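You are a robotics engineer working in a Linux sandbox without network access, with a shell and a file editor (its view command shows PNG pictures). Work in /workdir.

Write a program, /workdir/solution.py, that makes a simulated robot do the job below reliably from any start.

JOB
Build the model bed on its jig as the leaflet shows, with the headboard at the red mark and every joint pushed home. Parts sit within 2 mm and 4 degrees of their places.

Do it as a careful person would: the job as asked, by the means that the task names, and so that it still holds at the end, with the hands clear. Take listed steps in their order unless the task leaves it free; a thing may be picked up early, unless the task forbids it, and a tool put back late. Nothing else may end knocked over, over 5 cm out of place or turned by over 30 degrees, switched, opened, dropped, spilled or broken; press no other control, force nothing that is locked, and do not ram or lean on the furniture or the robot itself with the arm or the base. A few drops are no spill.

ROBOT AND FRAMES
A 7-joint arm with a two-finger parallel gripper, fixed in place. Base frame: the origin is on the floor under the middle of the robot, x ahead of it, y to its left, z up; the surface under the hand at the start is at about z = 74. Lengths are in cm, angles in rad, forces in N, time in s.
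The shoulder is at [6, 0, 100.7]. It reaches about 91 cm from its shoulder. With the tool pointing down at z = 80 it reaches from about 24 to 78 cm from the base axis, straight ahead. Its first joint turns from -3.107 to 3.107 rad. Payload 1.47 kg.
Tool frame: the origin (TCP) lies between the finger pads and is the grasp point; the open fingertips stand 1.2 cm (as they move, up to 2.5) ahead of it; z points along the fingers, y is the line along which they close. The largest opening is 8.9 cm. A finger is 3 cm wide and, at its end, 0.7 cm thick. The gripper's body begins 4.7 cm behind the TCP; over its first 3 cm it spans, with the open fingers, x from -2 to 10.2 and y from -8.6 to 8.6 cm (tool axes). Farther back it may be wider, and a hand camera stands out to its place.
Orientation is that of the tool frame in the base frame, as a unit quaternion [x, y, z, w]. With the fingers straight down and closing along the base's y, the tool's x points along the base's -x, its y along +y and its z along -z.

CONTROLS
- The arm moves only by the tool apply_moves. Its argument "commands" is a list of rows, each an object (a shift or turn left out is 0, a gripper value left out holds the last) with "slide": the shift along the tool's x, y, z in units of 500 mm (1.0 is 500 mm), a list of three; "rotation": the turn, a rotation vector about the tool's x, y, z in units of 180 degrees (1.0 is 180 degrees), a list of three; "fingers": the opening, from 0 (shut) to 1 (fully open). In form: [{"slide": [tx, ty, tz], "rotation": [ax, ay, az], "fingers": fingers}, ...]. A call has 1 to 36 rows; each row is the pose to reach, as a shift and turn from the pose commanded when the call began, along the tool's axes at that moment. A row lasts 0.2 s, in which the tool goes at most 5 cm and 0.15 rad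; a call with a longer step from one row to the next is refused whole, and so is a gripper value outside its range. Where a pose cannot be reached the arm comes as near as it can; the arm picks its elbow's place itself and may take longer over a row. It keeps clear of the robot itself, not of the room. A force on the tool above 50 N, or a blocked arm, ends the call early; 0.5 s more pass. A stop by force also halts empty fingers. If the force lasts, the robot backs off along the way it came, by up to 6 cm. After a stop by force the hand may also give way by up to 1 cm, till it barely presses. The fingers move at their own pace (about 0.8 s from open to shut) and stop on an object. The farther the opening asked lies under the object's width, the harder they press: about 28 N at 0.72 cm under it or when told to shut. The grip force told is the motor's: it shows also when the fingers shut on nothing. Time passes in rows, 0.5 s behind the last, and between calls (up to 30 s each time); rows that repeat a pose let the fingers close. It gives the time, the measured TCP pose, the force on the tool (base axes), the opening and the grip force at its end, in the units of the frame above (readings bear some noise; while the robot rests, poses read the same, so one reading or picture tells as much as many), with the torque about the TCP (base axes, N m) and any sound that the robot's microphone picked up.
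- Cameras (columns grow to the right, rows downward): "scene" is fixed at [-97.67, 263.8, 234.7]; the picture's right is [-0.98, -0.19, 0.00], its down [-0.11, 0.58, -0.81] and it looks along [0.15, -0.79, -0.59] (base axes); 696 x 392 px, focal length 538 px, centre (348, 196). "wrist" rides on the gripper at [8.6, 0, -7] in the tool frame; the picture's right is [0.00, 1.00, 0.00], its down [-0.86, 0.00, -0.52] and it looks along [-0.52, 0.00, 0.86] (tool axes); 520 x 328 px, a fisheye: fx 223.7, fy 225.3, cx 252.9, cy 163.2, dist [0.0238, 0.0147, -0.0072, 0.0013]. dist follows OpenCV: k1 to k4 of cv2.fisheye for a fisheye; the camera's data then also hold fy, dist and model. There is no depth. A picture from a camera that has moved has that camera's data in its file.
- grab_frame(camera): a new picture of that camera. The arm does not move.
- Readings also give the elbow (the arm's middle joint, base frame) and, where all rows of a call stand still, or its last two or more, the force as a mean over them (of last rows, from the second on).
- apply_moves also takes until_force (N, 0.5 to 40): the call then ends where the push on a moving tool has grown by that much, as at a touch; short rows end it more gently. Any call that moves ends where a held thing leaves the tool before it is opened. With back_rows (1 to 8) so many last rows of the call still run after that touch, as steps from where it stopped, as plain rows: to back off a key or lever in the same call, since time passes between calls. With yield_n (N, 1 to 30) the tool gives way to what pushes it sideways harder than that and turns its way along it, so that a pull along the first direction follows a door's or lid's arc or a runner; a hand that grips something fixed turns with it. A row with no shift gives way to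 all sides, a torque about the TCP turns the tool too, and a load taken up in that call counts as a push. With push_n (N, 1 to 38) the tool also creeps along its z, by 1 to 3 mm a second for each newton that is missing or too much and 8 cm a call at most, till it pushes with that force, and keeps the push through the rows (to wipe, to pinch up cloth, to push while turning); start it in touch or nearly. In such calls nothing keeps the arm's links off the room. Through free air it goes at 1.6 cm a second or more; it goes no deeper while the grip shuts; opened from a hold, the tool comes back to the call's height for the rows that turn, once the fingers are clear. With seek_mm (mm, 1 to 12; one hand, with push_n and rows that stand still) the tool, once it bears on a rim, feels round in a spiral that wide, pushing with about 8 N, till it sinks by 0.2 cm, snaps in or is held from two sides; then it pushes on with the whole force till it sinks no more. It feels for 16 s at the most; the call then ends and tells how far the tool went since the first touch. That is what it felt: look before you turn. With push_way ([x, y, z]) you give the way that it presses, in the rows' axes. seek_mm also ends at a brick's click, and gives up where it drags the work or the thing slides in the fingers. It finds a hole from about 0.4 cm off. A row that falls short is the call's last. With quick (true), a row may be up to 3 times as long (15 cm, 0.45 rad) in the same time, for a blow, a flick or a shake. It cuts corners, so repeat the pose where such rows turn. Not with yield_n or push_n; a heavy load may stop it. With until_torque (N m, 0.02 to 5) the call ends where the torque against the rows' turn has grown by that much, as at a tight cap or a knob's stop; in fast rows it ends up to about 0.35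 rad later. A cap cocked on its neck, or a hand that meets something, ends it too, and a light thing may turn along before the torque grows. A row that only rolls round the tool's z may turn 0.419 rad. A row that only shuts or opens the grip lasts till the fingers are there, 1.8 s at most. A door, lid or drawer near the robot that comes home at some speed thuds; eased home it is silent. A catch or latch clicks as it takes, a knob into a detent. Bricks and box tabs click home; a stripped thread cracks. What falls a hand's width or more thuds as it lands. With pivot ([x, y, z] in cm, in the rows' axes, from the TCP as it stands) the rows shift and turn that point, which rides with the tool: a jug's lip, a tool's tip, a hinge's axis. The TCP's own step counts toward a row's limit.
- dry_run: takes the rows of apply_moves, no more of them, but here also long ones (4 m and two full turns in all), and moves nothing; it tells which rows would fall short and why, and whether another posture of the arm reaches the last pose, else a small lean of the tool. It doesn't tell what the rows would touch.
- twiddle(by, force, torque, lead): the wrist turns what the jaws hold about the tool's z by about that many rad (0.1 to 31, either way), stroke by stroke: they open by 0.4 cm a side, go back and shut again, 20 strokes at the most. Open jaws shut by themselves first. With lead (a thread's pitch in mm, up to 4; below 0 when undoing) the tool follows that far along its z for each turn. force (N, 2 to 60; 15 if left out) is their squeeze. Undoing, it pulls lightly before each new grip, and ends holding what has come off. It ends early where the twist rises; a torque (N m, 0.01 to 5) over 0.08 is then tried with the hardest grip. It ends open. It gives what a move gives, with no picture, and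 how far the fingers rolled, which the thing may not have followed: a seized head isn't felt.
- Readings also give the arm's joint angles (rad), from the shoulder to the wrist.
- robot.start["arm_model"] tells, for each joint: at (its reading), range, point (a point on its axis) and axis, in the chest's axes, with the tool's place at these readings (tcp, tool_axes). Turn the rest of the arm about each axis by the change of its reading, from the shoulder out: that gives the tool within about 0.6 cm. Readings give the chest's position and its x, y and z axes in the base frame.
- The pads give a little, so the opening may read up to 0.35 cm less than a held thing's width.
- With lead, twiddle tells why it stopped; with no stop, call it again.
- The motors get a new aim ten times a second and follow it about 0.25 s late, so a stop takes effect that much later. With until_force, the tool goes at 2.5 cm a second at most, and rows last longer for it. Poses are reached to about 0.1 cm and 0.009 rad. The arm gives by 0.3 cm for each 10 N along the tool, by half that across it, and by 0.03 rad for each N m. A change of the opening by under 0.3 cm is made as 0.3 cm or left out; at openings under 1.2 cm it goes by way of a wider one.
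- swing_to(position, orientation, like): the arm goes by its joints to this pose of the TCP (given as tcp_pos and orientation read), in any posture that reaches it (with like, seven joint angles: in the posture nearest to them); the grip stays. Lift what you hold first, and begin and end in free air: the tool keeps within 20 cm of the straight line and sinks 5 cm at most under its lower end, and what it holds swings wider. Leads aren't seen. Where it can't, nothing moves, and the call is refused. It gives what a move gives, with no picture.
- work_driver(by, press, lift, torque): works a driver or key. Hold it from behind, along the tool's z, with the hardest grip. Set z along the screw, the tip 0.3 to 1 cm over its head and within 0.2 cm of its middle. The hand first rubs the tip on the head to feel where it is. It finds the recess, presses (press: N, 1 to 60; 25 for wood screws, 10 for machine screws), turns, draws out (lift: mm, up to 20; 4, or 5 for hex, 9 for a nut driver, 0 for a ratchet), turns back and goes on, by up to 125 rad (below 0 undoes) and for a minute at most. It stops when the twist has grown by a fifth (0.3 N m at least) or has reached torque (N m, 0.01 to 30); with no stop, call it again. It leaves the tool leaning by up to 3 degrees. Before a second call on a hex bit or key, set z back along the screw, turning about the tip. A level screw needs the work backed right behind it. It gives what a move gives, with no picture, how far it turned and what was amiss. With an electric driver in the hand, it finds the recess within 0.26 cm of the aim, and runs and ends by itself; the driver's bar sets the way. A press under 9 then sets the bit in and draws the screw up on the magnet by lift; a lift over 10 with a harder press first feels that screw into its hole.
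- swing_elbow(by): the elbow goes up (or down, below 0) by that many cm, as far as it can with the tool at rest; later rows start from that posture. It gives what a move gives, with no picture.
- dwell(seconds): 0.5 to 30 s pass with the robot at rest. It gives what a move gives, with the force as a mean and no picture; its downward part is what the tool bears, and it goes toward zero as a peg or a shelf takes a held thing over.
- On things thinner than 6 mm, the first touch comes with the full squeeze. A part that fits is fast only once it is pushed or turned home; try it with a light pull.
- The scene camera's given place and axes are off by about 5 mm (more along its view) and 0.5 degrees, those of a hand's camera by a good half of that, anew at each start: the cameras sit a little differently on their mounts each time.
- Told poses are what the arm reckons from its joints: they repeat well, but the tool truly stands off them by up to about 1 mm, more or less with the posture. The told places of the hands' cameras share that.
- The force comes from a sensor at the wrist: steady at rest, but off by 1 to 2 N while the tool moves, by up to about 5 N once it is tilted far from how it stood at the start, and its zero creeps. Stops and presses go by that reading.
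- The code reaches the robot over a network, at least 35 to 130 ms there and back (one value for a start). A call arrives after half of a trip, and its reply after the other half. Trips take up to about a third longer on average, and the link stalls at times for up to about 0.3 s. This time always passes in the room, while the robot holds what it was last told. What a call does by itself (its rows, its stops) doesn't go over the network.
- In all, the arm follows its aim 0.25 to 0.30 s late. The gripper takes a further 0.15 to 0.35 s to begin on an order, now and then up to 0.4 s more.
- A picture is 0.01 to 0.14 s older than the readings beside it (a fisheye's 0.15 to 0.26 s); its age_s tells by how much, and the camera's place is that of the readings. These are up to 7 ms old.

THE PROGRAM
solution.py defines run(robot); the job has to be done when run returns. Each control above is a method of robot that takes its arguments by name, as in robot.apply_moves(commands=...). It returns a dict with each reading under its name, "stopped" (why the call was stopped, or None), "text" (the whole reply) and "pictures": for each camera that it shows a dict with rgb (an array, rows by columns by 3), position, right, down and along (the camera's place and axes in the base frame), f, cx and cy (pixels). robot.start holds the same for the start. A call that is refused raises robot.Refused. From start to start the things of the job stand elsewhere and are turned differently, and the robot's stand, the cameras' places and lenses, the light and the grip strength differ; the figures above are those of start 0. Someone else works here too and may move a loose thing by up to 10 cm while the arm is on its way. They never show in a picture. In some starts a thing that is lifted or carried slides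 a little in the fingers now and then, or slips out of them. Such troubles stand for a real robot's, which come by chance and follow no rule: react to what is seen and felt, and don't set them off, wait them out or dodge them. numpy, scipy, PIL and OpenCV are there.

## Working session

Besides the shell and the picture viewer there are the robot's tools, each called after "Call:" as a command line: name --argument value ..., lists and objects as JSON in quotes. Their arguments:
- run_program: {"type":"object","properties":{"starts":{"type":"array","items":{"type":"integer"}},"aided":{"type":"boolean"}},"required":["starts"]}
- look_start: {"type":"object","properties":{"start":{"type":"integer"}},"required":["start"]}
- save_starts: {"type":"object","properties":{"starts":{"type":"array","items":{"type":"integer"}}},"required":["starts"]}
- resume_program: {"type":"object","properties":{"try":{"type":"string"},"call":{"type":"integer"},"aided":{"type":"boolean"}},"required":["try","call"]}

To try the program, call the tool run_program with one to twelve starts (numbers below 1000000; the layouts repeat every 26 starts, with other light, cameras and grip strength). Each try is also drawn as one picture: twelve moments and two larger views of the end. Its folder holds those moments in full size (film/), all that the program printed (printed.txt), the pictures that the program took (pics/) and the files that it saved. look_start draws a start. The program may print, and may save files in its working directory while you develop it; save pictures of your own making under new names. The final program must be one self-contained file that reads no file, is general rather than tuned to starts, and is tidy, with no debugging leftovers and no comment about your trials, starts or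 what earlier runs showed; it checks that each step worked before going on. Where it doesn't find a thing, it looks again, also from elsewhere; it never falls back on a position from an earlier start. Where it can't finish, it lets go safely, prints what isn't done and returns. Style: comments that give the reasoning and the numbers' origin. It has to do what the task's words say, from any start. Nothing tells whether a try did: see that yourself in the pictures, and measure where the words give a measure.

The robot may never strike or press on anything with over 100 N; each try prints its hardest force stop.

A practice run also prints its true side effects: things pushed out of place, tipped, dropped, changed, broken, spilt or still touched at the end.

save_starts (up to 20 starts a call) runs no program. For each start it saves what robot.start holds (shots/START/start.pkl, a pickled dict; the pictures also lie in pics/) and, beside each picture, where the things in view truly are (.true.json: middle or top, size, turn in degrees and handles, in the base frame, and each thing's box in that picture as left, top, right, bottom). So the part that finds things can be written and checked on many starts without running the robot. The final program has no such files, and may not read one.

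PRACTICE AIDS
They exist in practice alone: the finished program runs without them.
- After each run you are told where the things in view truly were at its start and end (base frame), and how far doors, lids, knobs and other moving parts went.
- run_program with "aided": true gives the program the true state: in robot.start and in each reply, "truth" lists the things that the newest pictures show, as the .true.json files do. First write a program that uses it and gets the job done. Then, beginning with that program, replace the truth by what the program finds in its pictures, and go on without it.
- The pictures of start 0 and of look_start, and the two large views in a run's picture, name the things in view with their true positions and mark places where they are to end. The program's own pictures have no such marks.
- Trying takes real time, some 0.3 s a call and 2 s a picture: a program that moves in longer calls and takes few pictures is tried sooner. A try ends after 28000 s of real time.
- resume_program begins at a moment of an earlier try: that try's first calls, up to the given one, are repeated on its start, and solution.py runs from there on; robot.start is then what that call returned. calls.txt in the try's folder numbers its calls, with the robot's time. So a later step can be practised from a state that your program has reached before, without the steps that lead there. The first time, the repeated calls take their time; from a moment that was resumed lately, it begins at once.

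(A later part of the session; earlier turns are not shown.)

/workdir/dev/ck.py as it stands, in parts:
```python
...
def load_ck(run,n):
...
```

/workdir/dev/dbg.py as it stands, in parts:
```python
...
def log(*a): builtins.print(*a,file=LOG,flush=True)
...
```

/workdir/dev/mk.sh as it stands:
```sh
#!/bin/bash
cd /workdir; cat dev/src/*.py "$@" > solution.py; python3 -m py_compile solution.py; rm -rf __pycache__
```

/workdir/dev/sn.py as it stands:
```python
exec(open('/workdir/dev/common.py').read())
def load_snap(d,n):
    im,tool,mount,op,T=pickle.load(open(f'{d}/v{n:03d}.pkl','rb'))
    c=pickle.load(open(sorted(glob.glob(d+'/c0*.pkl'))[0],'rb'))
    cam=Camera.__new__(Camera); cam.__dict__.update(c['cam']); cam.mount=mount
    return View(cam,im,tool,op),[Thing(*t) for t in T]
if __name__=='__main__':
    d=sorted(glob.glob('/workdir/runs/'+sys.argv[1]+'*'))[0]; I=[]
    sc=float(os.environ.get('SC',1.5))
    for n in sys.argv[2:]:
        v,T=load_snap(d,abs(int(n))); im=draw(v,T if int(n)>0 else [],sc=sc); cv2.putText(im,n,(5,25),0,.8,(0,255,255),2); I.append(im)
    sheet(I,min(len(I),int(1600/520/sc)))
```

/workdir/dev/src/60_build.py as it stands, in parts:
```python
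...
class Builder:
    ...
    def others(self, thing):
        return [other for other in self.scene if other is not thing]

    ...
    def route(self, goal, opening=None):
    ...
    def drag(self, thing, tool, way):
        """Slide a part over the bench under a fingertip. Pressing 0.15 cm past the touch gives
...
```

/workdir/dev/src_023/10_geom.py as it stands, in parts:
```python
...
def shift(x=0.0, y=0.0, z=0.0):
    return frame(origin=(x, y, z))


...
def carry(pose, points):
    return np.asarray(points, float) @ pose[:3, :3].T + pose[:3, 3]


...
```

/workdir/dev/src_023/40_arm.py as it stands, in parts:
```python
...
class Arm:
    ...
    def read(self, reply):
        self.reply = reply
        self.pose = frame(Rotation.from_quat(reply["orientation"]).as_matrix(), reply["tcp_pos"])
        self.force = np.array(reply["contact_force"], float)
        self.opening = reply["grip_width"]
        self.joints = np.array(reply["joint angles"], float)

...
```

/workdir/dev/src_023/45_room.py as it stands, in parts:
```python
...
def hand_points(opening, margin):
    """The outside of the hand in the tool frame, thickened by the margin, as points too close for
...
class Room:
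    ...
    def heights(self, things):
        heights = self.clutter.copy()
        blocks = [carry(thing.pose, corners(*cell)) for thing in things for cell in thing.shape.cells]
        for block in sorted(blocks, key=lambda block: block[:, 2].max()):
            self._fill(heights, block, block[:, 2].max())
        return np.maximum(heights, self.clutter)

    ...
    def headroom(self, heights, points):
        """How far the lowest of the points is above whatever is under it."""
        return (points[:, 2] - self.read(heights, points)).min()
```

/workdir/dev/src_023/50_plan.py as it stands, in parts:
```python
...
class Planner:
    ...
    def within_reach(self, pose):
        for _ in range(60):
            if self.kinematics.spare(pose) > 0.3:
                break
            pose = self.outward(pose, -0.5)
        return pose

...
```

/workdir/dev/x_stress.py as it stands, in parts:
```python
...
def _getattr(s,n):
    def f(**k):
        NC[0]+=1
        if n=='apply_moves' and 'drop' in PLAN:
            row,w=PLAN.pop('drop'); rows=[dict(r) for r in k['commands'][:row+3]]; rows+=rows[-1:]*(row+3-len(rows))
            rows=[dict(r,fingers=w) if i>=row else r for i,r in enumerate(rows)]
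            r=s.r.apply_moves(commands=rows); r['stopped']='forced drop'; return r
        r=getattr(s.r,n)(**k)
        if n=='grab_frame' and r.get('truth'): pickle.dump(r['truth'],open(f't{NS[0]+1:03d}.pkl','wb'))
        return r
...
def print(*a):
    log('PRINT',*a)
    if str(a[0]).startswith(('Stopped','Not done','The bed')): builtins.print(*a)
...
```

```bash
cd /workdir; python3 - <<'E'
p='dev/x_stress.py'; s=open(p).read()
s=s.replace("r=s.r.apply_moves(commands=rows); r['stopped']='forced drop'; return r","r=s.r.apply_moves(commands=rows); r['stopped']='forced drop'; log('  FORCED row',row,'of',len(k['commands'])); return r")
open(p,'w').write(s)
E
dev/mk.sh dev/dbg.py dev/x_stress.py; sync
```

```text
(no output)
```

Call:
run_program --starts '[0,2,6,8]' --aided true

```text
start 0: the program ran to its end; ended at 4388 s after 1639 calls; force stops 0; side effects: none; picture: runs/025_start0/film.png
truly, at the start (base frame, cm): model leg middle [47.2, 35.2, 76.8], turned -20.0 degrees; model leg middle [47.3, 44.5, 76.8], turned -52.0 degrees; model leg middle [41.8, -12.8, 76.8], turned 90.0 degrees; model leg middle [47.2, -8.5, 76.8], turned 21.0 degrees; long side rail middle [42.2, 16.6, 75.3], turned 86.0 degrees; long side rail middle [47.2, 17.1, 75.3], turned -91.0 degrees; foot rail middle [67.6, 0.5, 75.3], turned -174.0 degrees; notched head rail middle [63.5, 36.5, 75.3], turned 177.0 degrees; centre beam middle [57.3, -3.9, 74.7], turned -1.0 degrees; model slat middle [69.8, -7.7, 74.5], turned 4.0 degrees; model slat middle [65.6, -13.5, 74.5], turned -9.0 degrees; model slat middle [66.0, -18.5, 74.5], turned 1.0 degrees; model slat middle [68.6, -22.7, 74.5], turned -6.0 degrees; model slat middle [64.3, 59.9, 74.5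], turned 1.0 degrees; forked post middle [41.8, 55.9, 75.0], turned -7.0 degrees; forked post middle [52.8, -19.9, 75.0], turned -1.0 degrees
truly, at the end (base frame, cm): model leg middle [55.3, 6.7, 78.2], turned 3.0 degrees; model leg middle [55.3, 29.0, 77.8], turned -90.0 degrees; model leg middle [72.3, 29.0, 77.8], turned 178.0 degrees; model leg middle [72.3, 7.1, 77.4], turned 90.0 degrees; long side rail middle [71.7, 18.9, 81.0], turned 86.0 degrees; long side rail middle [48.4, 0.6, 74.6], turned -49.0 degrees; foot rail middle [62.6, 7.9, 81.3], turned -3.0 degrees; notched head rail middle [57.0, 23.3, 77.4], turned -121.0 degrees; centre beam middle [62.2, 4.8, 76.5], turned 138.0 degrees; model slat middle [63.1, 12.9, 76.3], turned -12.0 degrees; model slat middle [52.1, -1.6, 75.7], turned 25.0 degrees; model slat middle [59.8, -3.8, 75.8], turned -63.0 degrees; model slat middle [59.4, 3.3, 76.6], turned -71.0 degrees; model slat middle [75.0, -0.5, 74.5], turned 17.0 degrees; forked post middle [58.6, 16.1, 77.9], turned -102.0 degrees; forked post middle [63.8, 25.7, 77.1], turned 61.0 degrees
Stopped: right foot leg was given up
Not done: right foot leg, left foot leg, right side rail, left side rail, foot rail, head rail, centre beam, slat 1, slat 2, slat 3, slat 4, slat 5, right post, left post, plank 1, plank 2, plank 3, cap

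start 2: the program ran to its end; ended at 1101 s after 613 calls; force stops 0; side effects: none; picture: runs/025_start2/film.png
truly, at the start (base frame, cm): model leg middle [44.2, 35.5, 76.8], turned -72.0 degrees; model leg middle [40.6, 42.5, 76.8], turned -61.0 degrees; model leg middle [42.6, -19.9, 76.8], turned -158.0 degrees; model leg middle [47.2, -8.7, 76.8], turned 154.0 degrees; long side rail middle [41.2, 9.7, 75.3], turned -97.0 degrees; long side rail middle [48.8, 21.8, 75.3], turned 91.0 degrees; foot rail middle [62.8, -6.6, 75.3], turned -3.0 degrees; notched head rail middle [65.3, 31.4, 75.3], turned -179.0 degrees; centre beam middle [65.3, -10.6, 74.7], turned 3.0 degrees; model slat middle [67.0, -14.5, 74.5], turned -1.0 degrees; model slat middle [73.4, -20.2, 74.5], turned -5.0 degrees; model slat middle [66.3, -25.3, 74.5], turned -1.0 degrees; model slat middle [67.5, -29.9, 74.5], turned 6.0 degrees; model slat middle [70.1, 55.9, 74.5], turned 2.0 degrees; forked post middle [48.6, 46.6, 75.0], turned 14.0 degrees; forked post middle [50.3, -20.0, 75.0], turned -18.0 degrees
truly, at the end (base frame, cm): model leg middle [55.3, 1.1, 77.8], turned 180.0 degrees; model leg middle [72.3, 24.0, 77.8], turned -90.0 degrees; model leg middle [55.3, 24.0, 77.8], turned -180.0 degrees; model leg middle [72.3, 1.0, 77.8], turned 180.0 degrees; long side rail middle [55.3, 12.5, 79.3], turned -90.0 degrees; long side rail middle [72.3, 12.5, 79.3], turned 90.0 degrees; foot rail middle [63.8, 1.0, 79.3], turned 0.0 degrees; notched head rail middle [63.8, 24.0, 79.3], turned -180.0 degrees; centre beam middle [63.8, 12.6, 79.3], turned 90.0 degrees; model slat middle [63.8, 4.9, 80.5], turned 0.0 degrees; model slat middle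 [63.8, 16.4, 80.5], turned 0.0 degrees; model slat middle [63.8, 8.7, 80.5], turned 0.0 degrees; model slat middle [63.8, 12.5, 80.5], turned 0.0 degrees; model slat middle [63.8, 20.1, 80.5], turned 0.0 degrees; forked post middle [69.3, 24.1, 83.8], turned 90.0 degrees; forked post middle [58.3, 24.0, 83.8], turned -90.0 degrees
The bed is built.

start 6: the program ran to its end; ended at 1075 s after 614 calls; force stops 0; side effects: none; picture: runs/025_start6/film.png
truly, at the start (base frame, cm): model leg middle [38.4, 44.6, 76.8], turned 7.0 degrees; model leg middle [32.5, 51.6, 76.8], turned -131.0 degrees; model leg middle [41.9, -2.4, 76.8], turned 167.0 degrees; model leg middle [33.3, -0.4, 76.8], turned -148.0 degrees; long side rail middle [31.2, 24.8, 75.3], turned -86.0 degrees; long side rail middle [38.1, 22.1, 75.3], turned -85.0 degrees; foot rail middle [55.4, 3.6, 75.3], turned 4.0 degrees; notched head rail middle [56.0, 41.1, 75.3], turned 172.0 degrees; centre beam middle [58.1, -1.6, 74.7], turned 1.0 degrees; model slat middle [55.0, -5.8, 74.5], turned -7.0 degrees; model slat middle [55.6, -10.6, 74.5], turned 179.0 degrees; model slat middle [35.1, -17.0, 74.5], turned -89.0 degrees; model slat middle [74.5, -14.1, 74.5], turned 42.0 degrees; model slat middle [58.9, 66.4, 74.5], turned -4.0 degrees; forked post middle [37.7, 56.0, 75.0], turned 0.0 degrees; forked post middle [40.5, -16.6, 75.0], turned 5.0 degrees
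truly, at the end (base frame, cm): model leg middle [45.3, 11.1, 77.8], turned -90.0 degrees; model leg middle [62.3, 11.1, 77.8], turned 180.0 degrees; model leg middle [45.3, 34.0, 77.8], turned -180.0 degrees; model leg middle [62.3, 34.0, 77.8], turned -180.0 degrees; long side rail middle [45.4, 22.5, 79.3], turned -90.0 degrees; long side rail middle [62.4, 22.5, 79.3], turned 90.0 degrees; foot rail middle [53.9, 11.0, 79.3], turned 0.0 degrees; notched head rail middle [53.9, 34.0, 79.3], turned 180.0 degrees; centre beam middle [53.9, 22.5, 79.3], turned 90.0 degrees; model slat middle [53.9, 18.7, 80.5], turned 0.0 degrees; model slat middle [53.9, 14.9, 80.5], turned -180.0 degrees; model slat middle [53.9, 22.5, 80.5], turned 0.0 degrees; model slat middle [53.9, 26.3, 80.5], turned 0.0 degrees; model slat middle [53.8, 30.1, 80.5], turned 0.0 degrees; forked post middle [48.4, 34.0, 83.8], turned -90.0 degrees; forked post middle [59.4, 34.0, 83.8], turned 90.0 degrees
The bed is built.

start 8: the program ran to its end; ended at 477 s after 301 calls; force stops 0; side effects: none; picture: runs/025_start8/film.png
truly, at the start (base frame, cm): model leg middle [42.2, 45.9, 76.8], turned 141.0 degrees; model leg middle [43.2, 28.3, 76.8], turned 20.0 degrees; model leg middle [55.3, -38.0, 76.8], turned 151.0 degrees; model leg middle [54.8, -30.7, 76.8], turned -154.0 degrees; long side rail middle [41.2, -0.1, 75.3], turned 87.0 degrees; long side rail middle [49.2, 9.7, 75.3], turned -92.0 degrees; foot rail middle [66.9, -14.5, 75.3], turned 9.0 degrees; notched head rail middle [65.0, 20.5, 75.3], turned 178.0 degrees; centre beam middle [52.2, -21.0, 74.7], turned -2.0 degrees; model slat middle [61.6, -25.1, 74.5], turned -2.0 degrees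; model slat middle [74.6, -30.6, 74.5], turned 180.0 degrees; model slat middle [69.3, -38.2, 74.5], turned -150.0 degrees; model slat middle [50.4, -43.8, 74.5], turned -6.0 degrees; model slat middle [69.8, 46.6, 74.5], turned 3.0 degrees; forked post middle [48.7, 39.5, 75.0], turned -2.0 degrees; forked post middle [45.6, -33.1, 75.0], turned 22.0 degrees
truly, at the end (base frame, cm): model leg middle [72.3, 14.1, 77.8], turned 90.0 degrees; model leg middle [52.0, 20.4, 75.6], turned -6.0 degrees; model leg middle [72.3, -9.0, 77.8], turned -180.0 degrees; model leg middle [55.3, -9.0, 77.8], turned -90.0 degrees; long side rail middle [41.2, -0.1, 75.3], turned 87.0 degrees; long side rail middle [49.1, 9.6, 75.3], turned -91.0 degrees; foot rail middle [66.9, -14.5, 75.3], turned 9.0 degrees; notched head rail middle [65.1, 20.4, 75.3], turned 178.0 degrees; centre beam middle [52.2, -21.0, 74.7], turned -2.0 degrees; model slat middle [61.6, -25.1, 74.5], turned -2.0 degrees; model slat middle [74.6, -30.6, 74.5], turned 180.0 degrees; model slat middle [69.3, -38.2, 74.5], turned -150.0 degrees; model slat middle [50.4, -43.8, 74.5], turned -6.0 degrees; model slat middle [69.8, 46.6, 74.5], turned 3.0 degrees; forked post middle [48.7, 39.5, 75.0], turned -2.0 degrees; forked post middle [45.6, -33.1, 75.0], turned 22.0 degrees
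Stopped: left head leg was given up
Not done: left head leg, right side rail, left side rail, foot rail, head rail, centre beam, slat 1, slat 2, slat 3, slat 4, slat 5, right post, left post, plank 1, plank 2, plank 3, cap
```

```bash
cd /workdir; sync; for s in 0 8; do echo == $s; grep -n -E "FORCED|DROP|TROUBLE|UNSEAT|FOUND|DOUBT|KEPT|TRAVEL|drag|^[a-z]" runs/025_start$s/log.txt | cut -c1-170 | head -90; done
```

```text
== 0
1:survey 20
2:survey [63.843 17.535 73.827  0.001 -0.001  1.571] [ 8.594 -0.055 -7.109]
3:right foot leg 42.6
21:right head leg 96.6
26: TROUBLE the grip missed
28:right head leg 110.3
35:  DOUBT leg [ 41.77  -12.792  76.615] ev 20/392 9/222 18.762501701697484
36:  FOUND flat leg 73.8 False [ 45.946 -19.83   76.627] [0. 0. 1.] ev 386/519 235/273 True
38:right head leg 124.4
54:left foot leg 148.8
62:  FORCED row 5 of 16
63:  DROP leg forced drop 4.72 [51.78 19.27 83.29] 161.6
64: TROUBLE a part slipped out of the fingers
66:left foot leg 163.2
73:  FOUND flat leg 73.8 False [50.017 24.215 76.629] [ 0. -0.  1.] ev 306/438 230/285 True
77:left foot leg 177.0
95:left head leg 204.7
103:  FORCED row 4 of 10
104:  DROP leg forced drop 4.76 [55.6  28.95 82.75] 215.8
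105: TROUBLE a part slipped out of the fingers
107:left head leg 217.2
114:  FOUND flat leg 73.8 False [50.034 27.094 76.628] [ 0. -0.  1.] ev 229/307 124/165 True
118:left head leg 230.5
138:right side rail 275.9
154:left side rail 299.9
162:  FORCED row 2 of 9
163:  DROP side rail forced drop 2.64 [53.29 17.31 85.58] 311.1
164: TROUBLE a part slipped out of the fingers
166:left side rail 312.4
173:  FOUND flat side rail 73.8 False [48.169 17.386 74.427] [ 0.  1. -0.] ev 931/1279 231/288 True
178:left side rail 327.9
215:foot rail 436.8
233:  FORCED row 3 of 17
234:  DROP foot rail forced drop 2.76 [51.93 10.91 85.59] 471.0
235: TROUBLE a part slipped out of the fingers
237:foot rail 472.4
244:  FOUND flat foot rail 73.8 False [50.046 11.454 74.426] [-0.  1. -0.] ev 757/986 247/302 True
248:foot rail 487.1
299:head rail 624.9
318:centre beam 650.5
340:slat 1 689.4
356:slat 2 709.8
372:slat 3 728.0
388:slat 4 748.1
406:slat 5 774.4
433:right post 822.8
459:left post 869.4
477:  FORCED row 7 of 22
478:  DROP post forced drop 3.92 [51.64 -7.23 82.84] 905.3
479: TROUBLE a part slipped out of the fingers
481:left post 906.7
488:  FOUND flat post 73.8 False [49.969 -7.027 74.829] [-1. -0. -0.] ev 809/1061 139/173 True
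491:left post 919.8
527:plank 1 986.0
543:plank 2 1010.0
559:plank 3 1032.9
567:  FORCED row 3 of 15
568:  DROP cherry plank forced drop 2.68 [62.66 42.12 83.18] 1044.0
569: TROUBLE a part slipped out of the fingers
571:plank 3 1045.6
578:  FOUND flat cherry plank 73.8 False [64.725 46.915 74.431] [0. 1. 0.] ev 708/915 179/319 True
583:plank 3 1059.4
619:cap 1141.7
637:  FORCED row 7 of 13
638:  DROP cap forced drop 4.92 [65.27 29.04 94.06] 1170.9
639: TROUBLE a part slipped out of the fingers
641:cap 1172.5
648:  FOUND flat cap 73.8 False [62.71  35.114 74.521] [-0. -0. -1.] ev 644/768 180/238 True
656:cap 1185.5
658:  TRAVEL stopped in row 12: the held thing left the tool; the commanded pose is now the measured one [53.92 33.55 91.  ] [ 1.665  0.803 -1.086  1.686  0.009  1.012  1
659: TROUBLE stopped on the way: stopped in row 12: the held thing left the tool; the commanded pose is now the measured one
661:cap 1206.2
663: drag cap [0.391 1.448 0.   ] stopped in row 5: th [0.028 0.004 0.18 ]
670:  DOUBT cap [63.128 36.798 74.521] ev 244/914 130/264 23.712508586857325
671:  FOUND flat cap 73.8 False [63.11  35.859 74.53 ] [ 0.  0. -1.] ev 795/1145 242/339 True
679:  UNSEATED plank 3
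700:  UNSEATED plank 2
733:  UNSEATED plank 1
766:  UNSEATED left post
768:  FOUND flat dark plank 74.8 False [86.937 40.003 76.027] [0. 0. 1.] ev 53/81 25/56 False
812:  UNSEATED right post
857:  UNSEATED slat 5
916:  FOUND flat slat 75.6 False [56.251  2.829 76.126] [0. 0. 1.] ev 152/260 28/56 False
972:  UNSEATED slat 4
1030:  UNSEATED slat 2
1088:  UNSEATED slat 1
1186:  FOUND in space slat [53.774 -2.53  75.787] [-0.092 -0.093 -0.991]
1187:  FOUND in space slat [52.872  0.562 75.916] [-0.057  0.06  -0.997]
1200: TROUBLE the part has slid in the fingers
1202:slat 1 1766.2
== 8
1:survey 20
2:survey [63.818  2.488 73.942 -0.001 -0.001  1.571] [ 8.621 -0.069 -7.194]
3:right foot leg 43.8
11:  FORCED row 6 of 26
12:  DROP leg forced drop 4.73 [52.32 27.55 83.21] 81.5
13: TROUBLE a part slipped out of the fingers
15:right foot leg 82.9
23:  FOUND flat leg 73.9 False [51.944 31.596 76.742] [0. 0. 1.] ev 360/511 191/236 True
25:right foot leg 101.7
41:right head leg 128.1
49:  FORCED row 5 of 16
50:  DROP leg forced drop 4.73 [59.13 20.4  83.26] 142.2
51: TROUBLE a part slipped out of the fingers
53:right head leg 143.6
60:  FOUND flat leg 73.9 False [51.996 20.384 75.543] [ 1. -0.  0.] ev 238/309 80/128 True
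62:right head leg 157.0
78:left foot leg 180.1
96:left head leg 206.7
98: TROUBLE the leg cannot be gripped
100:left head leg 206.7
109:left head leg 222.0
111: TROUBLE the leg cannot be gripped
113:left head leg 222.0
122:left head leg 236.5
124: TROUBLE the leg cannot be gripped
126:left head leg 236.5
135:left head leg 250.7
137: TROUBLE the leg cannot be gripped
139:left head leg 250.7
148:left head leg 265.2
150: TROUBLE the leg cannot be gripped
152:left head leg 265.2
162:left head leg 284.3
164: TROUBLE the leg cannot be gripped
166:left head leg 284.3
175:left head leg 298.5
177: TROUBLE the leg cannot be gripped
179:left head leg 298.5
188:left head leg 312.8
190: TROUBLE the leg cannot be gripped
192:left head leg 312.8
201:left head leg 327.0
203: TROUBLE the leg cannot be gripped
205:left head leg 327.0
214:left head leg 341.4
216: TROUBLE the leg cannot be gripped
218:left head leg 341.4
227:left head leg 355.6
229: TROUBLE the leg cannot be gripped
231:left head leg 355.6
240:left head leg 369.9
242: TROUBLE the leg cannot be gripped
244:left head leg 369.9
253:left head leg 384.1
255: TROUBLE the leg cannot be gripped
257:left head leg 384.1
267:left head leg 403.1
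269: TROUBLE the leg cannot be gripped
271:left head leg 403.1
280:left head leg 417.3
282: TROUBLE the leg cannot be gripped
284:left head leg 417.3
293:left head leg 431.6
295: TROUBLE the leg cannot be gripped
297:left head leg 431.6
306:left head leg 445.8
308: TROUBLE the leg cannot be gripped
310:left head leg 445.8
319:left head leg 460.2
321: TROUBLE the leg cannot be gripped
323:left head leg 460.2
```

View /workdir/runs/025_start0/film.png

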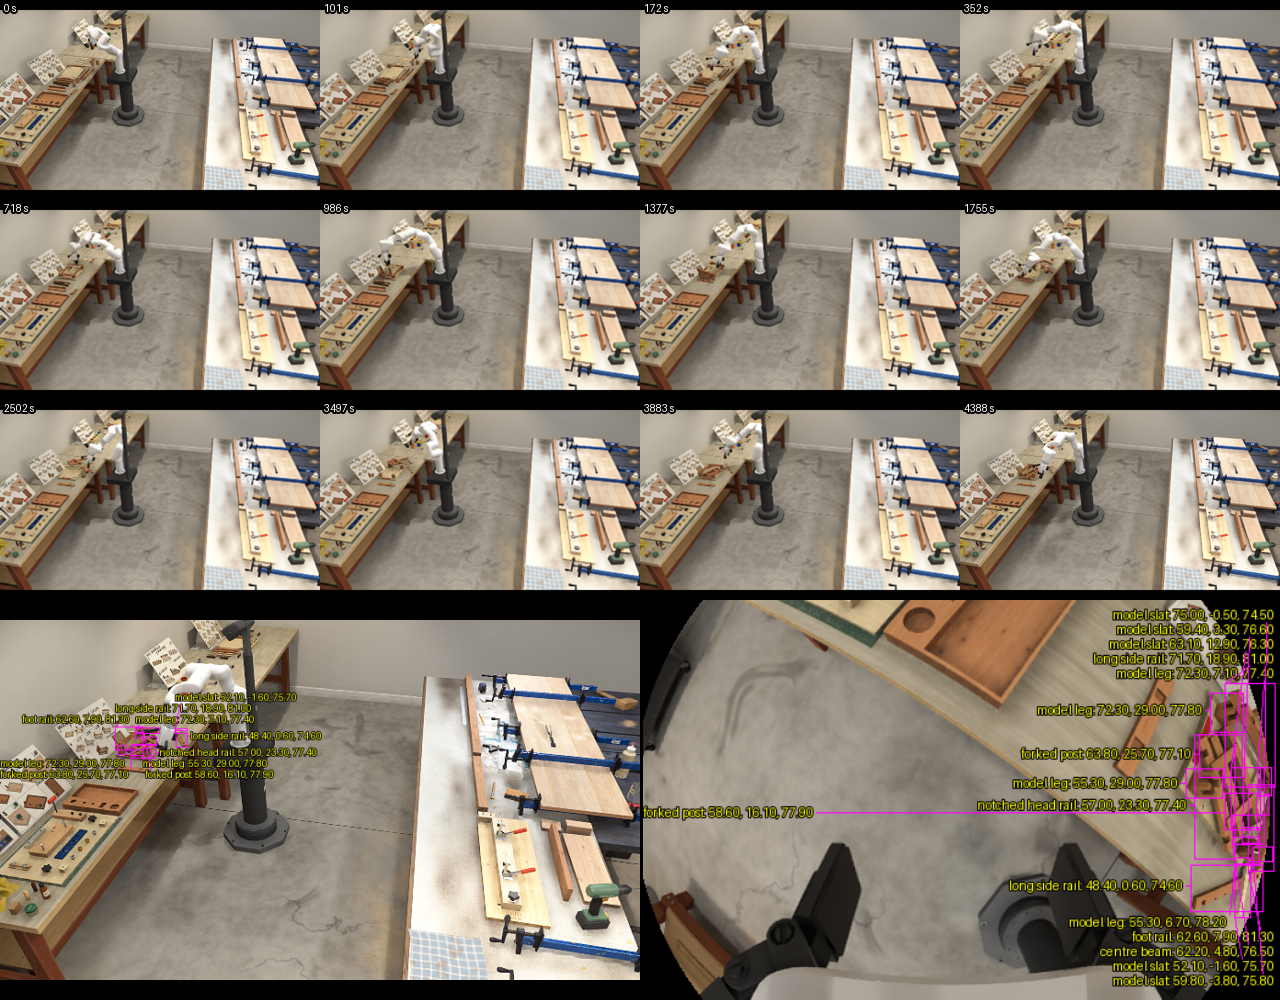

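```bash
cd /workdir; sed -n 636,690p runs/025_start0/log.txt | cut -c1-200; grep -n "" runs/025_start0/calls.txt | sed -n 540,556p | cut -c1-200
```

```text
  hand [ 0.028  0.063 -0.013 -0.     0.     0.   ] work [-0.02  -0.054  0.068] ev 69/80 11/12
  FORCED row 7 of 13
  DROP cap forced drop 4.92 [65.27 29.04 94.06] 1170.9
 TROUBLE a part slipped out of the fingers
PRINT cap: a part slipped out of the fingers
cap 1172.5
   <checkpoint step call 633>
   [v174 call 635]
   [v175 call 637]
   [v176 call 639]
   [v177 call 641]
   [v178 call 643]
  FOUND flat cap 73.8 False [62.71  35.114 74.521] [-0. -0. -1.] ev 644/768 180/238 True
  measure cherry plank 5 [ 0.012 -0.027 -0.005] 0.006 ev 469/595 86/119
  measure slat 5 [ 0.02   0.053 -0.017] 0.051 ev 540/639 32/39
  measure slat 5 [ 0.037 -0.011 -0.02 ] 0.017 ev 643/755 43/50
  measure slat 4 [ 0.031  0.004 -0.009] 0.026 ev 486/581 34/39
  measure slat 3 [ 0.037  0.006 -0.024] 0.004 ev 456/501 28/33
  measure slat 3 [ 0.043 -0.025 -0.016] 0.007 ev 340/368 22/26
 find again [63.804 29.019 92.061] []
cap 1185.5
   <checkpoint step call 643>
  TRAVEL stopped in row 12: the held thing left the tool; the commanded pose is now the measured one [53.92 33.55 91.  ] [ 1.665  0.803 -1.086  1.686  0.009  1.012  1.578]
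 TROUBLE stopped on the way: stopped in row 12: the held thing left the tool; the commanded pose is now the measured one
PRINT cap: stopped on the way: stopped in row 12: the held thing left the tool; the commanded pose is now the measured one
cap 1206.2
   <checkpoint step call 645>
 drag cap [0.391 1.448 0.   ] stopped in row 5: th [0.028 0.004 0.18 ]
   [v179 call 653]
   [v180 call 655]
   [v181 call 657]
   [v182 call 659]
  SWING [58.22 44.31 87.45] [50.412 33.375 92.468] [ 1.243  0.644 -0.579  1.733  0.279  0.403  0.265]
   [v183 call 663]
  DOUBT cap [63.128 36.798 74.521] ev 244/914 130/264 23.712508586857325
  FOUND flat cap 73.8 False [63.11  35.859 74.53 ] [ 0.  0. -1.] ev 795/1145 242/339 True
  measure cherry plank 5 [ 1.36   0.034 -0.036] 0.008 ev 143/432 39/125
   [v184 call 665]
   [v185 call 667]
   [v186 call 669]
   [v187 call 671]
   [v188 call 673]
  measure cherry plank 5 [-1.259  0.013 -0.002] 0.007 ev 151/548 27/137
  UNSEATED plank 3
PRINT plank 3: it does not sit right
   edge [75.043 18.118 79.383] cherry plank [75.864 16.606 78.324] 0.43 ev 392/812 87/291 False [] -3.62
   edge [75.337 18.711 79.211] cherry plank [75.982 17.398 78.262] 0.42 ev 374/815 92/299 False [] -2.77
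   edge [75.088 18.976 79.639] cherry plank [73.784 16.975 78.862] 0.50 ev 319/584 52/160 False ['leg', 'side rail'] -4.29
   edge [66.855 12.03  79.799] cherry plank [63.361 11.189 80.912] 0.52 ev 311/533 36/134 False ['side rail', 'slat'] -3.30
   edge [74.747 18.178 79.794] cherry plank [73.849 15.288 78.306] 0.57 ev 297/450 61/176 False ['leg', 'side rail', 'slat'] -5.21
   edge [75.931 16.74  77.953] cherry plank [76.323 17.012 76.636] 0.45 ev 346/690 98/294 False [] -1.29
   edge [74.872 17.488 79.684] cherry plank [73.888 20.006 79.494] 0.50 ev 285/513 74/211 False ['side rail', 'cherry plank'] -5.38
   edge [74.696 17.723 79.995] cherry plank [73.808 15.499 78.494] 0.51 ev 236/396 69/201 False ['jig', 'leg', 'side rail', 'slat', 'slat'] -5.57
   edge [64.294 16.71  82.581] cherry plank [67.301 15.452 82.663] 0.43 ev 456/975 125/370 False [] 0.40
   edge [64.369 14.975 83.036] cherry plank [61.031 13.812 84.117] 0.46 ev 328/616 58/222 False [] -0.16
540:540 997.9 s grab_frame
541:541 999.3 s apply_moves
542:542 1007.3 s apply_moves
543:543 1008.4 s apply_moves
544:544 1010.0 s apply_moves
545:545 1010.1 s grab_frame
546:546 1013.9 s apply_moves
547:547 1013.9 s grab_frame
548:548 1015.2 s apply_moves
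549:549 1017.6 s apply_moves
550:550 1019.0 s apply_moves
551:551 1019.0 s grab_frame
552:552 1022.3 s apply_moves
553:553 1022.4 s grab_frame
554:554 1023.8 s apply_moves
555:555 1029.6 s apply_moves
556:556 1031.3 s apply_moves
```

```bash
cd /workdir; SC=1 python3 dev/sn.py 025_start0 -174 -175 -177 -179 -180 -181 -184 -186 -188; sed -n 643,652p runs/025_start0/calls.txt
```

```text
643 1185.5 s grab_frame
644 1204.8 s apply_moves
645 1206.2 s apply_moves
646 1212.5 s apply_moves
647 1213.9 s apply_moves
648 1215.4 s apply_moves
649 1216.4 s apply_moves
650 1218.0 s apply_moves
651 1219.4 s apply_moves
652 1224.6 s apply_moves
```

View /workdir/dev/a.png

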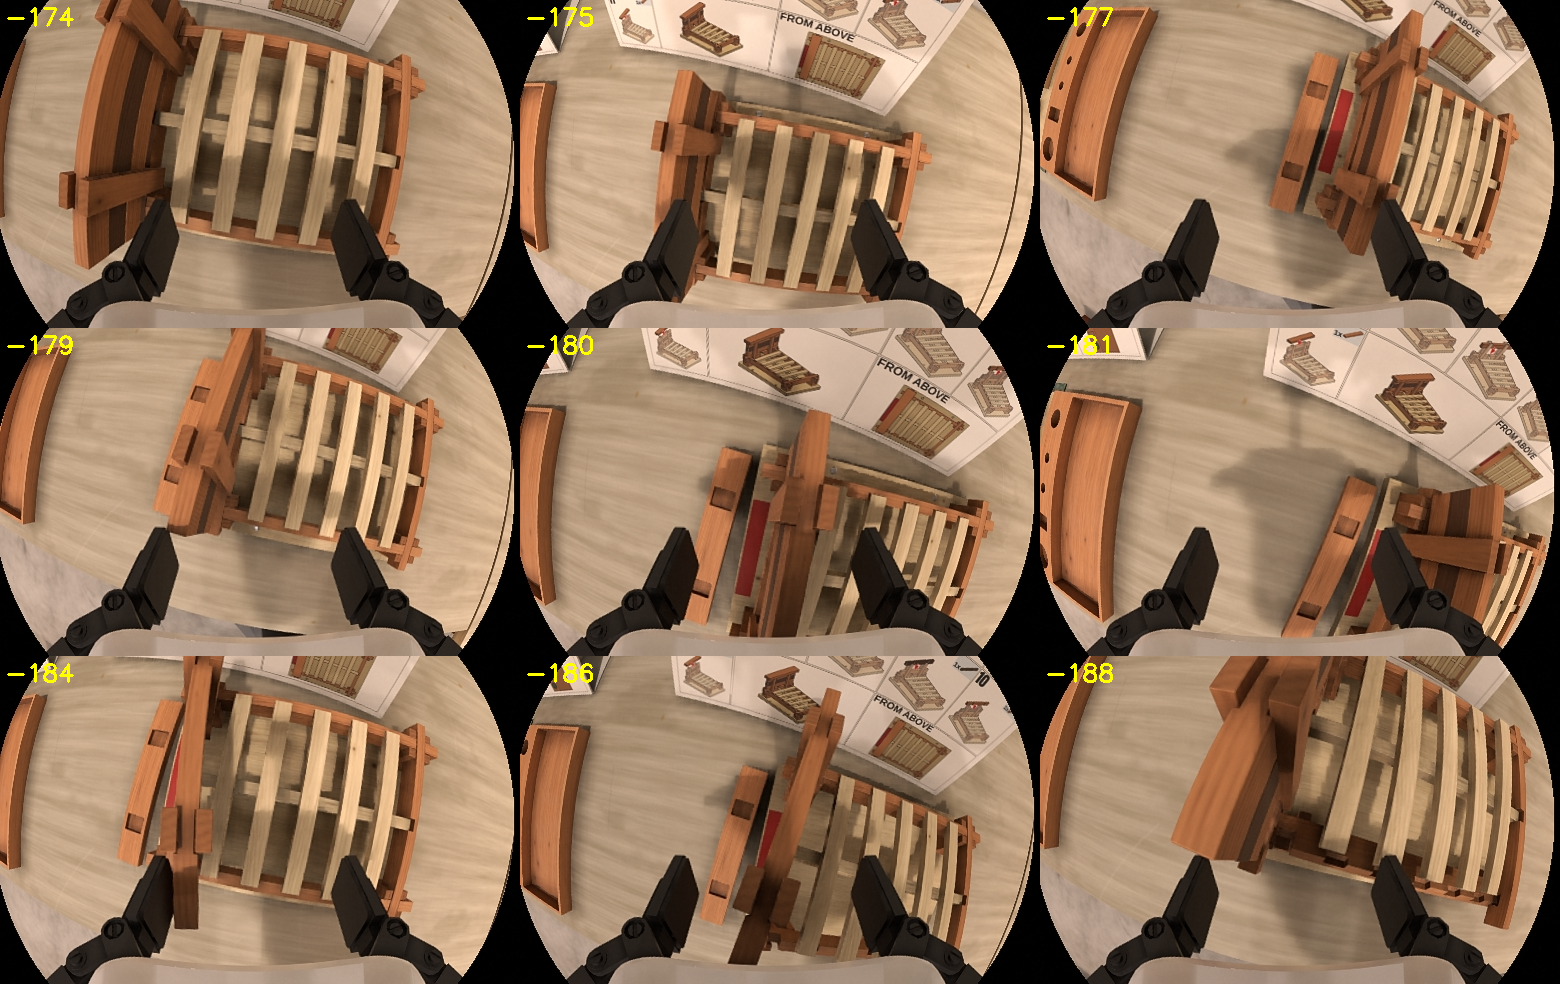

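```bash
cd /workdir; for s in 2 6; do echo == $s; grep -E "FORCED|DROP|TROUBLE|UNSEAT|FOUND|DOUBT|KEPT|TRAVEL|drag" runs/025_start$s/log.txt | grep -v -E "slipped out|FORCED" | cut -c1-140 | head -50; done; ls -la --time-style=full-iso runs/025_start*/log.txt
cat > dev/t.py <<'E'
exec(open('/workdir/dev/ck.py').read())
b=load_ck('025_start0',643); t=[t for t in b.loose if t.kind=='cap'][0]
H=b.room.heights(b.others(t)); t0=time.time(); d=b.planner.drag(t,H); print(time.time()-t0)
way=b.route(b.planner.within_reach(shift(z=7)@d[0]),0)
for p in way: print(p[:3,3].round(1),[round(float(b.room.headroom(H,carry(p,hand_points(o,0)))),1) for o in (8.9,6,3,0)])
E
python3 dev/t.py
```

```text
== 2
  DROP leg forced drop 4.76 [46.79 27.58 83.5 ] 130.5
  FOUND flat leg 74.1 False [44.671 37.283 76.862] [-0. -0.  1.] ev 377/487 244/293 True
  DROP leg forced drop 4.76 [48.33 -0.81 82.7 ] 193.3
  FOUND flat leg 74.1 False [49.83  -4.79  75.661] [-1.  0.  0.] ev 422/605 169/251 True
  DROP beam forced drop 2.72 [67.03 -3.54 85.48] 399.0
  FOUND flat beam 74.1 False [65.693 -7.796 74.75 ] [ 0. -0.  1.] ev 699/938 30/39 True
  DROP slat forced drop 3.12 [ 66.8  -21.69  79.64] 493.8
  FOUND flat slat 74.1 False [ 67.139 -28.664  74.562] [0. 0. 1.] ev 613/718 51/63 True
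  DROP post forced drop 3.92 [47.28 41.62 83.28] 633.3
  FOUND flat post 74.1 False [51.464 41.879 75.065] [ 1. -0. -0.] ev 889/1027 124/181 True
  DROP dark plank forced drop 2.72 [64.08 25.91 94.73] 812.3
  FOUND flat dark plank 74.1 False [64.955 28.98  75.26 ] [-0.  0.  1.] ev 700/875 79/122 True
 drag dark plank [-11.781   2.283   0.   ] stopped in row 6: th [0.036 0.02  0.091]
  DROP cherry plank forced drop 2.72 [62.77 32.9  88.61] 913.7
  FOUND flat cherry plank 74.1 False [64.831 34.83  74.677] [-0.  1. -0.] ev 776/972 167/319 True
== 6
  DROP leg forced drop 4.73 [48.68  2.11 83.32] 80.8
  FOUND flat leg 73.9 False [42.101 -7.401 75.509] [ 1. -0. -0.] ev 321/435 117/160 True
  DROP leg forced drop 4.73 [45.34 34.02 82.59] 225.3
  DOUBT slat [55.121 -5.67  74.395] ev 102/356 5/30 39.91915819049195
  DOUBT slat [ 35.064 -17.154  74.358] ev 47/147 26/28 41.69494198446838
  FOUND flat leg 73.9 False [36.298 39.279 75.506] [-1.  0. -0.] ev 288/393 147/182 True
  FOUND flat slat 73.9 False [57.913 -6.986 74.403] [-0. -0.  1.] ev 283/301 23/30 True
  DROP slat forced drop 3.08 [68.84 -8.58 81.63] 491.1
  FOUND flat slat 73.9 False [ 74.078 -13.318  74.402] [-0. -0.  1.] ev 631/841 56/65 True
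 drag slat [-11.766  -2.358   0.   ] stopped in row 6: th [0.04  0.028 0.06 ]
  DOUBT slat [46.852 64.161 74.388] ev 108/622 7/43 23.008565719107835
  FOUND flat slat 73.9 False [51.485 65.078 74.405] [ 0. -0.  1.] ev 652/817 46/60 True
  DROP post forced drop 3.93 [51.21 10.46 93.36] 666.8
  FOUND flat post 73.9 False [49.783 -5.686 74.903] [ 1. -0. -0.] ev 588/794 124/152 True
  DROP post forced drop 3.93 [38.57 49.71 78.69] 758.9
  FOUND flat post 73.9 False [37.765 54.812 74.899] [ 1. -0. -0.] ev 798/943 115/155 True
 TROUBLE the grip missed
  DROP dark plank forced drop 2.69 [53.89  2.64 79.32] 962.9
  FOUND flat dark plank 73.9 False [48.191  2.574 75.103] [ 0. -0.  1.] ev 874/983 146/202 True
-rw-r--r-- 1 agent agent 284921 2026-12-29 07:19:20.378664959 +0000 runs/025_start0/log.txt
-rw-r--r-- 1 agent agent  29455 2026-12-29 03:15:38.166130529 +0000 runs/025_start2/log.txt
-rw-r--r-- 1 agent agent  30265 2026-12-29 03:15:18.402129807 +0000 runs/025_start6/log.txt
-rw-r--r-- 1 agent agent  11405 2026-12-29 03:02:52.990102563 +0000 runs/025_start8/log.txt
3.6613056659698486
[53.8 27.9 87.5] [3.7, 3.7, -3.9, -3.9]
[53.8 27.9 87.5] [3.7, 3.7, -3.9, -3.9]
[53.8 28.5 87.5] [3.7, 3.7, 3.7, -4.1]
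[53.8 29.1 86.4] [2.7, 2.7, 2.7, -5.1]
[53.8 29.7 86.5] [3.1, 3.1, 3.1, -5.1]
[53.8 30.3 88.9] [5.5, 5.5, -2.7, -2.7]
[53.8 30.9 91.9] [8.9, 8.9, 0.5, 1.6]
[53.8 31.5 91.9] [9.3, 9.0, 0.7, 2.7]
[53.9 32.1 91.9] [9.8, 1.7, 1.0, 9.2]
[53.9 32.7 91.6] [10.0, 2.0, 1.5, 9.2]
[53.9 33.3 91.2] [10.4, 9.5, 9.0, 9.3]
[53.9 33.9 90.7] [10.4, 10.4, 9.3, 9.0]
[53.9 34.5 87.7] [8.4, 8.4, 8.4, 8.4]
[53.9 35.1 85. ] [6.7, 6.7, 6.7, 6.7]
[53.9 35.7 85. ] [9.3, 8.6, 8.4, 8.4]
[53.9 35.7 85. ] [9.3, 8.6, 8.4, 8.4]
[53.9 35.7 85. ] [9.3, 8.6, 8.4, 8.4]
```

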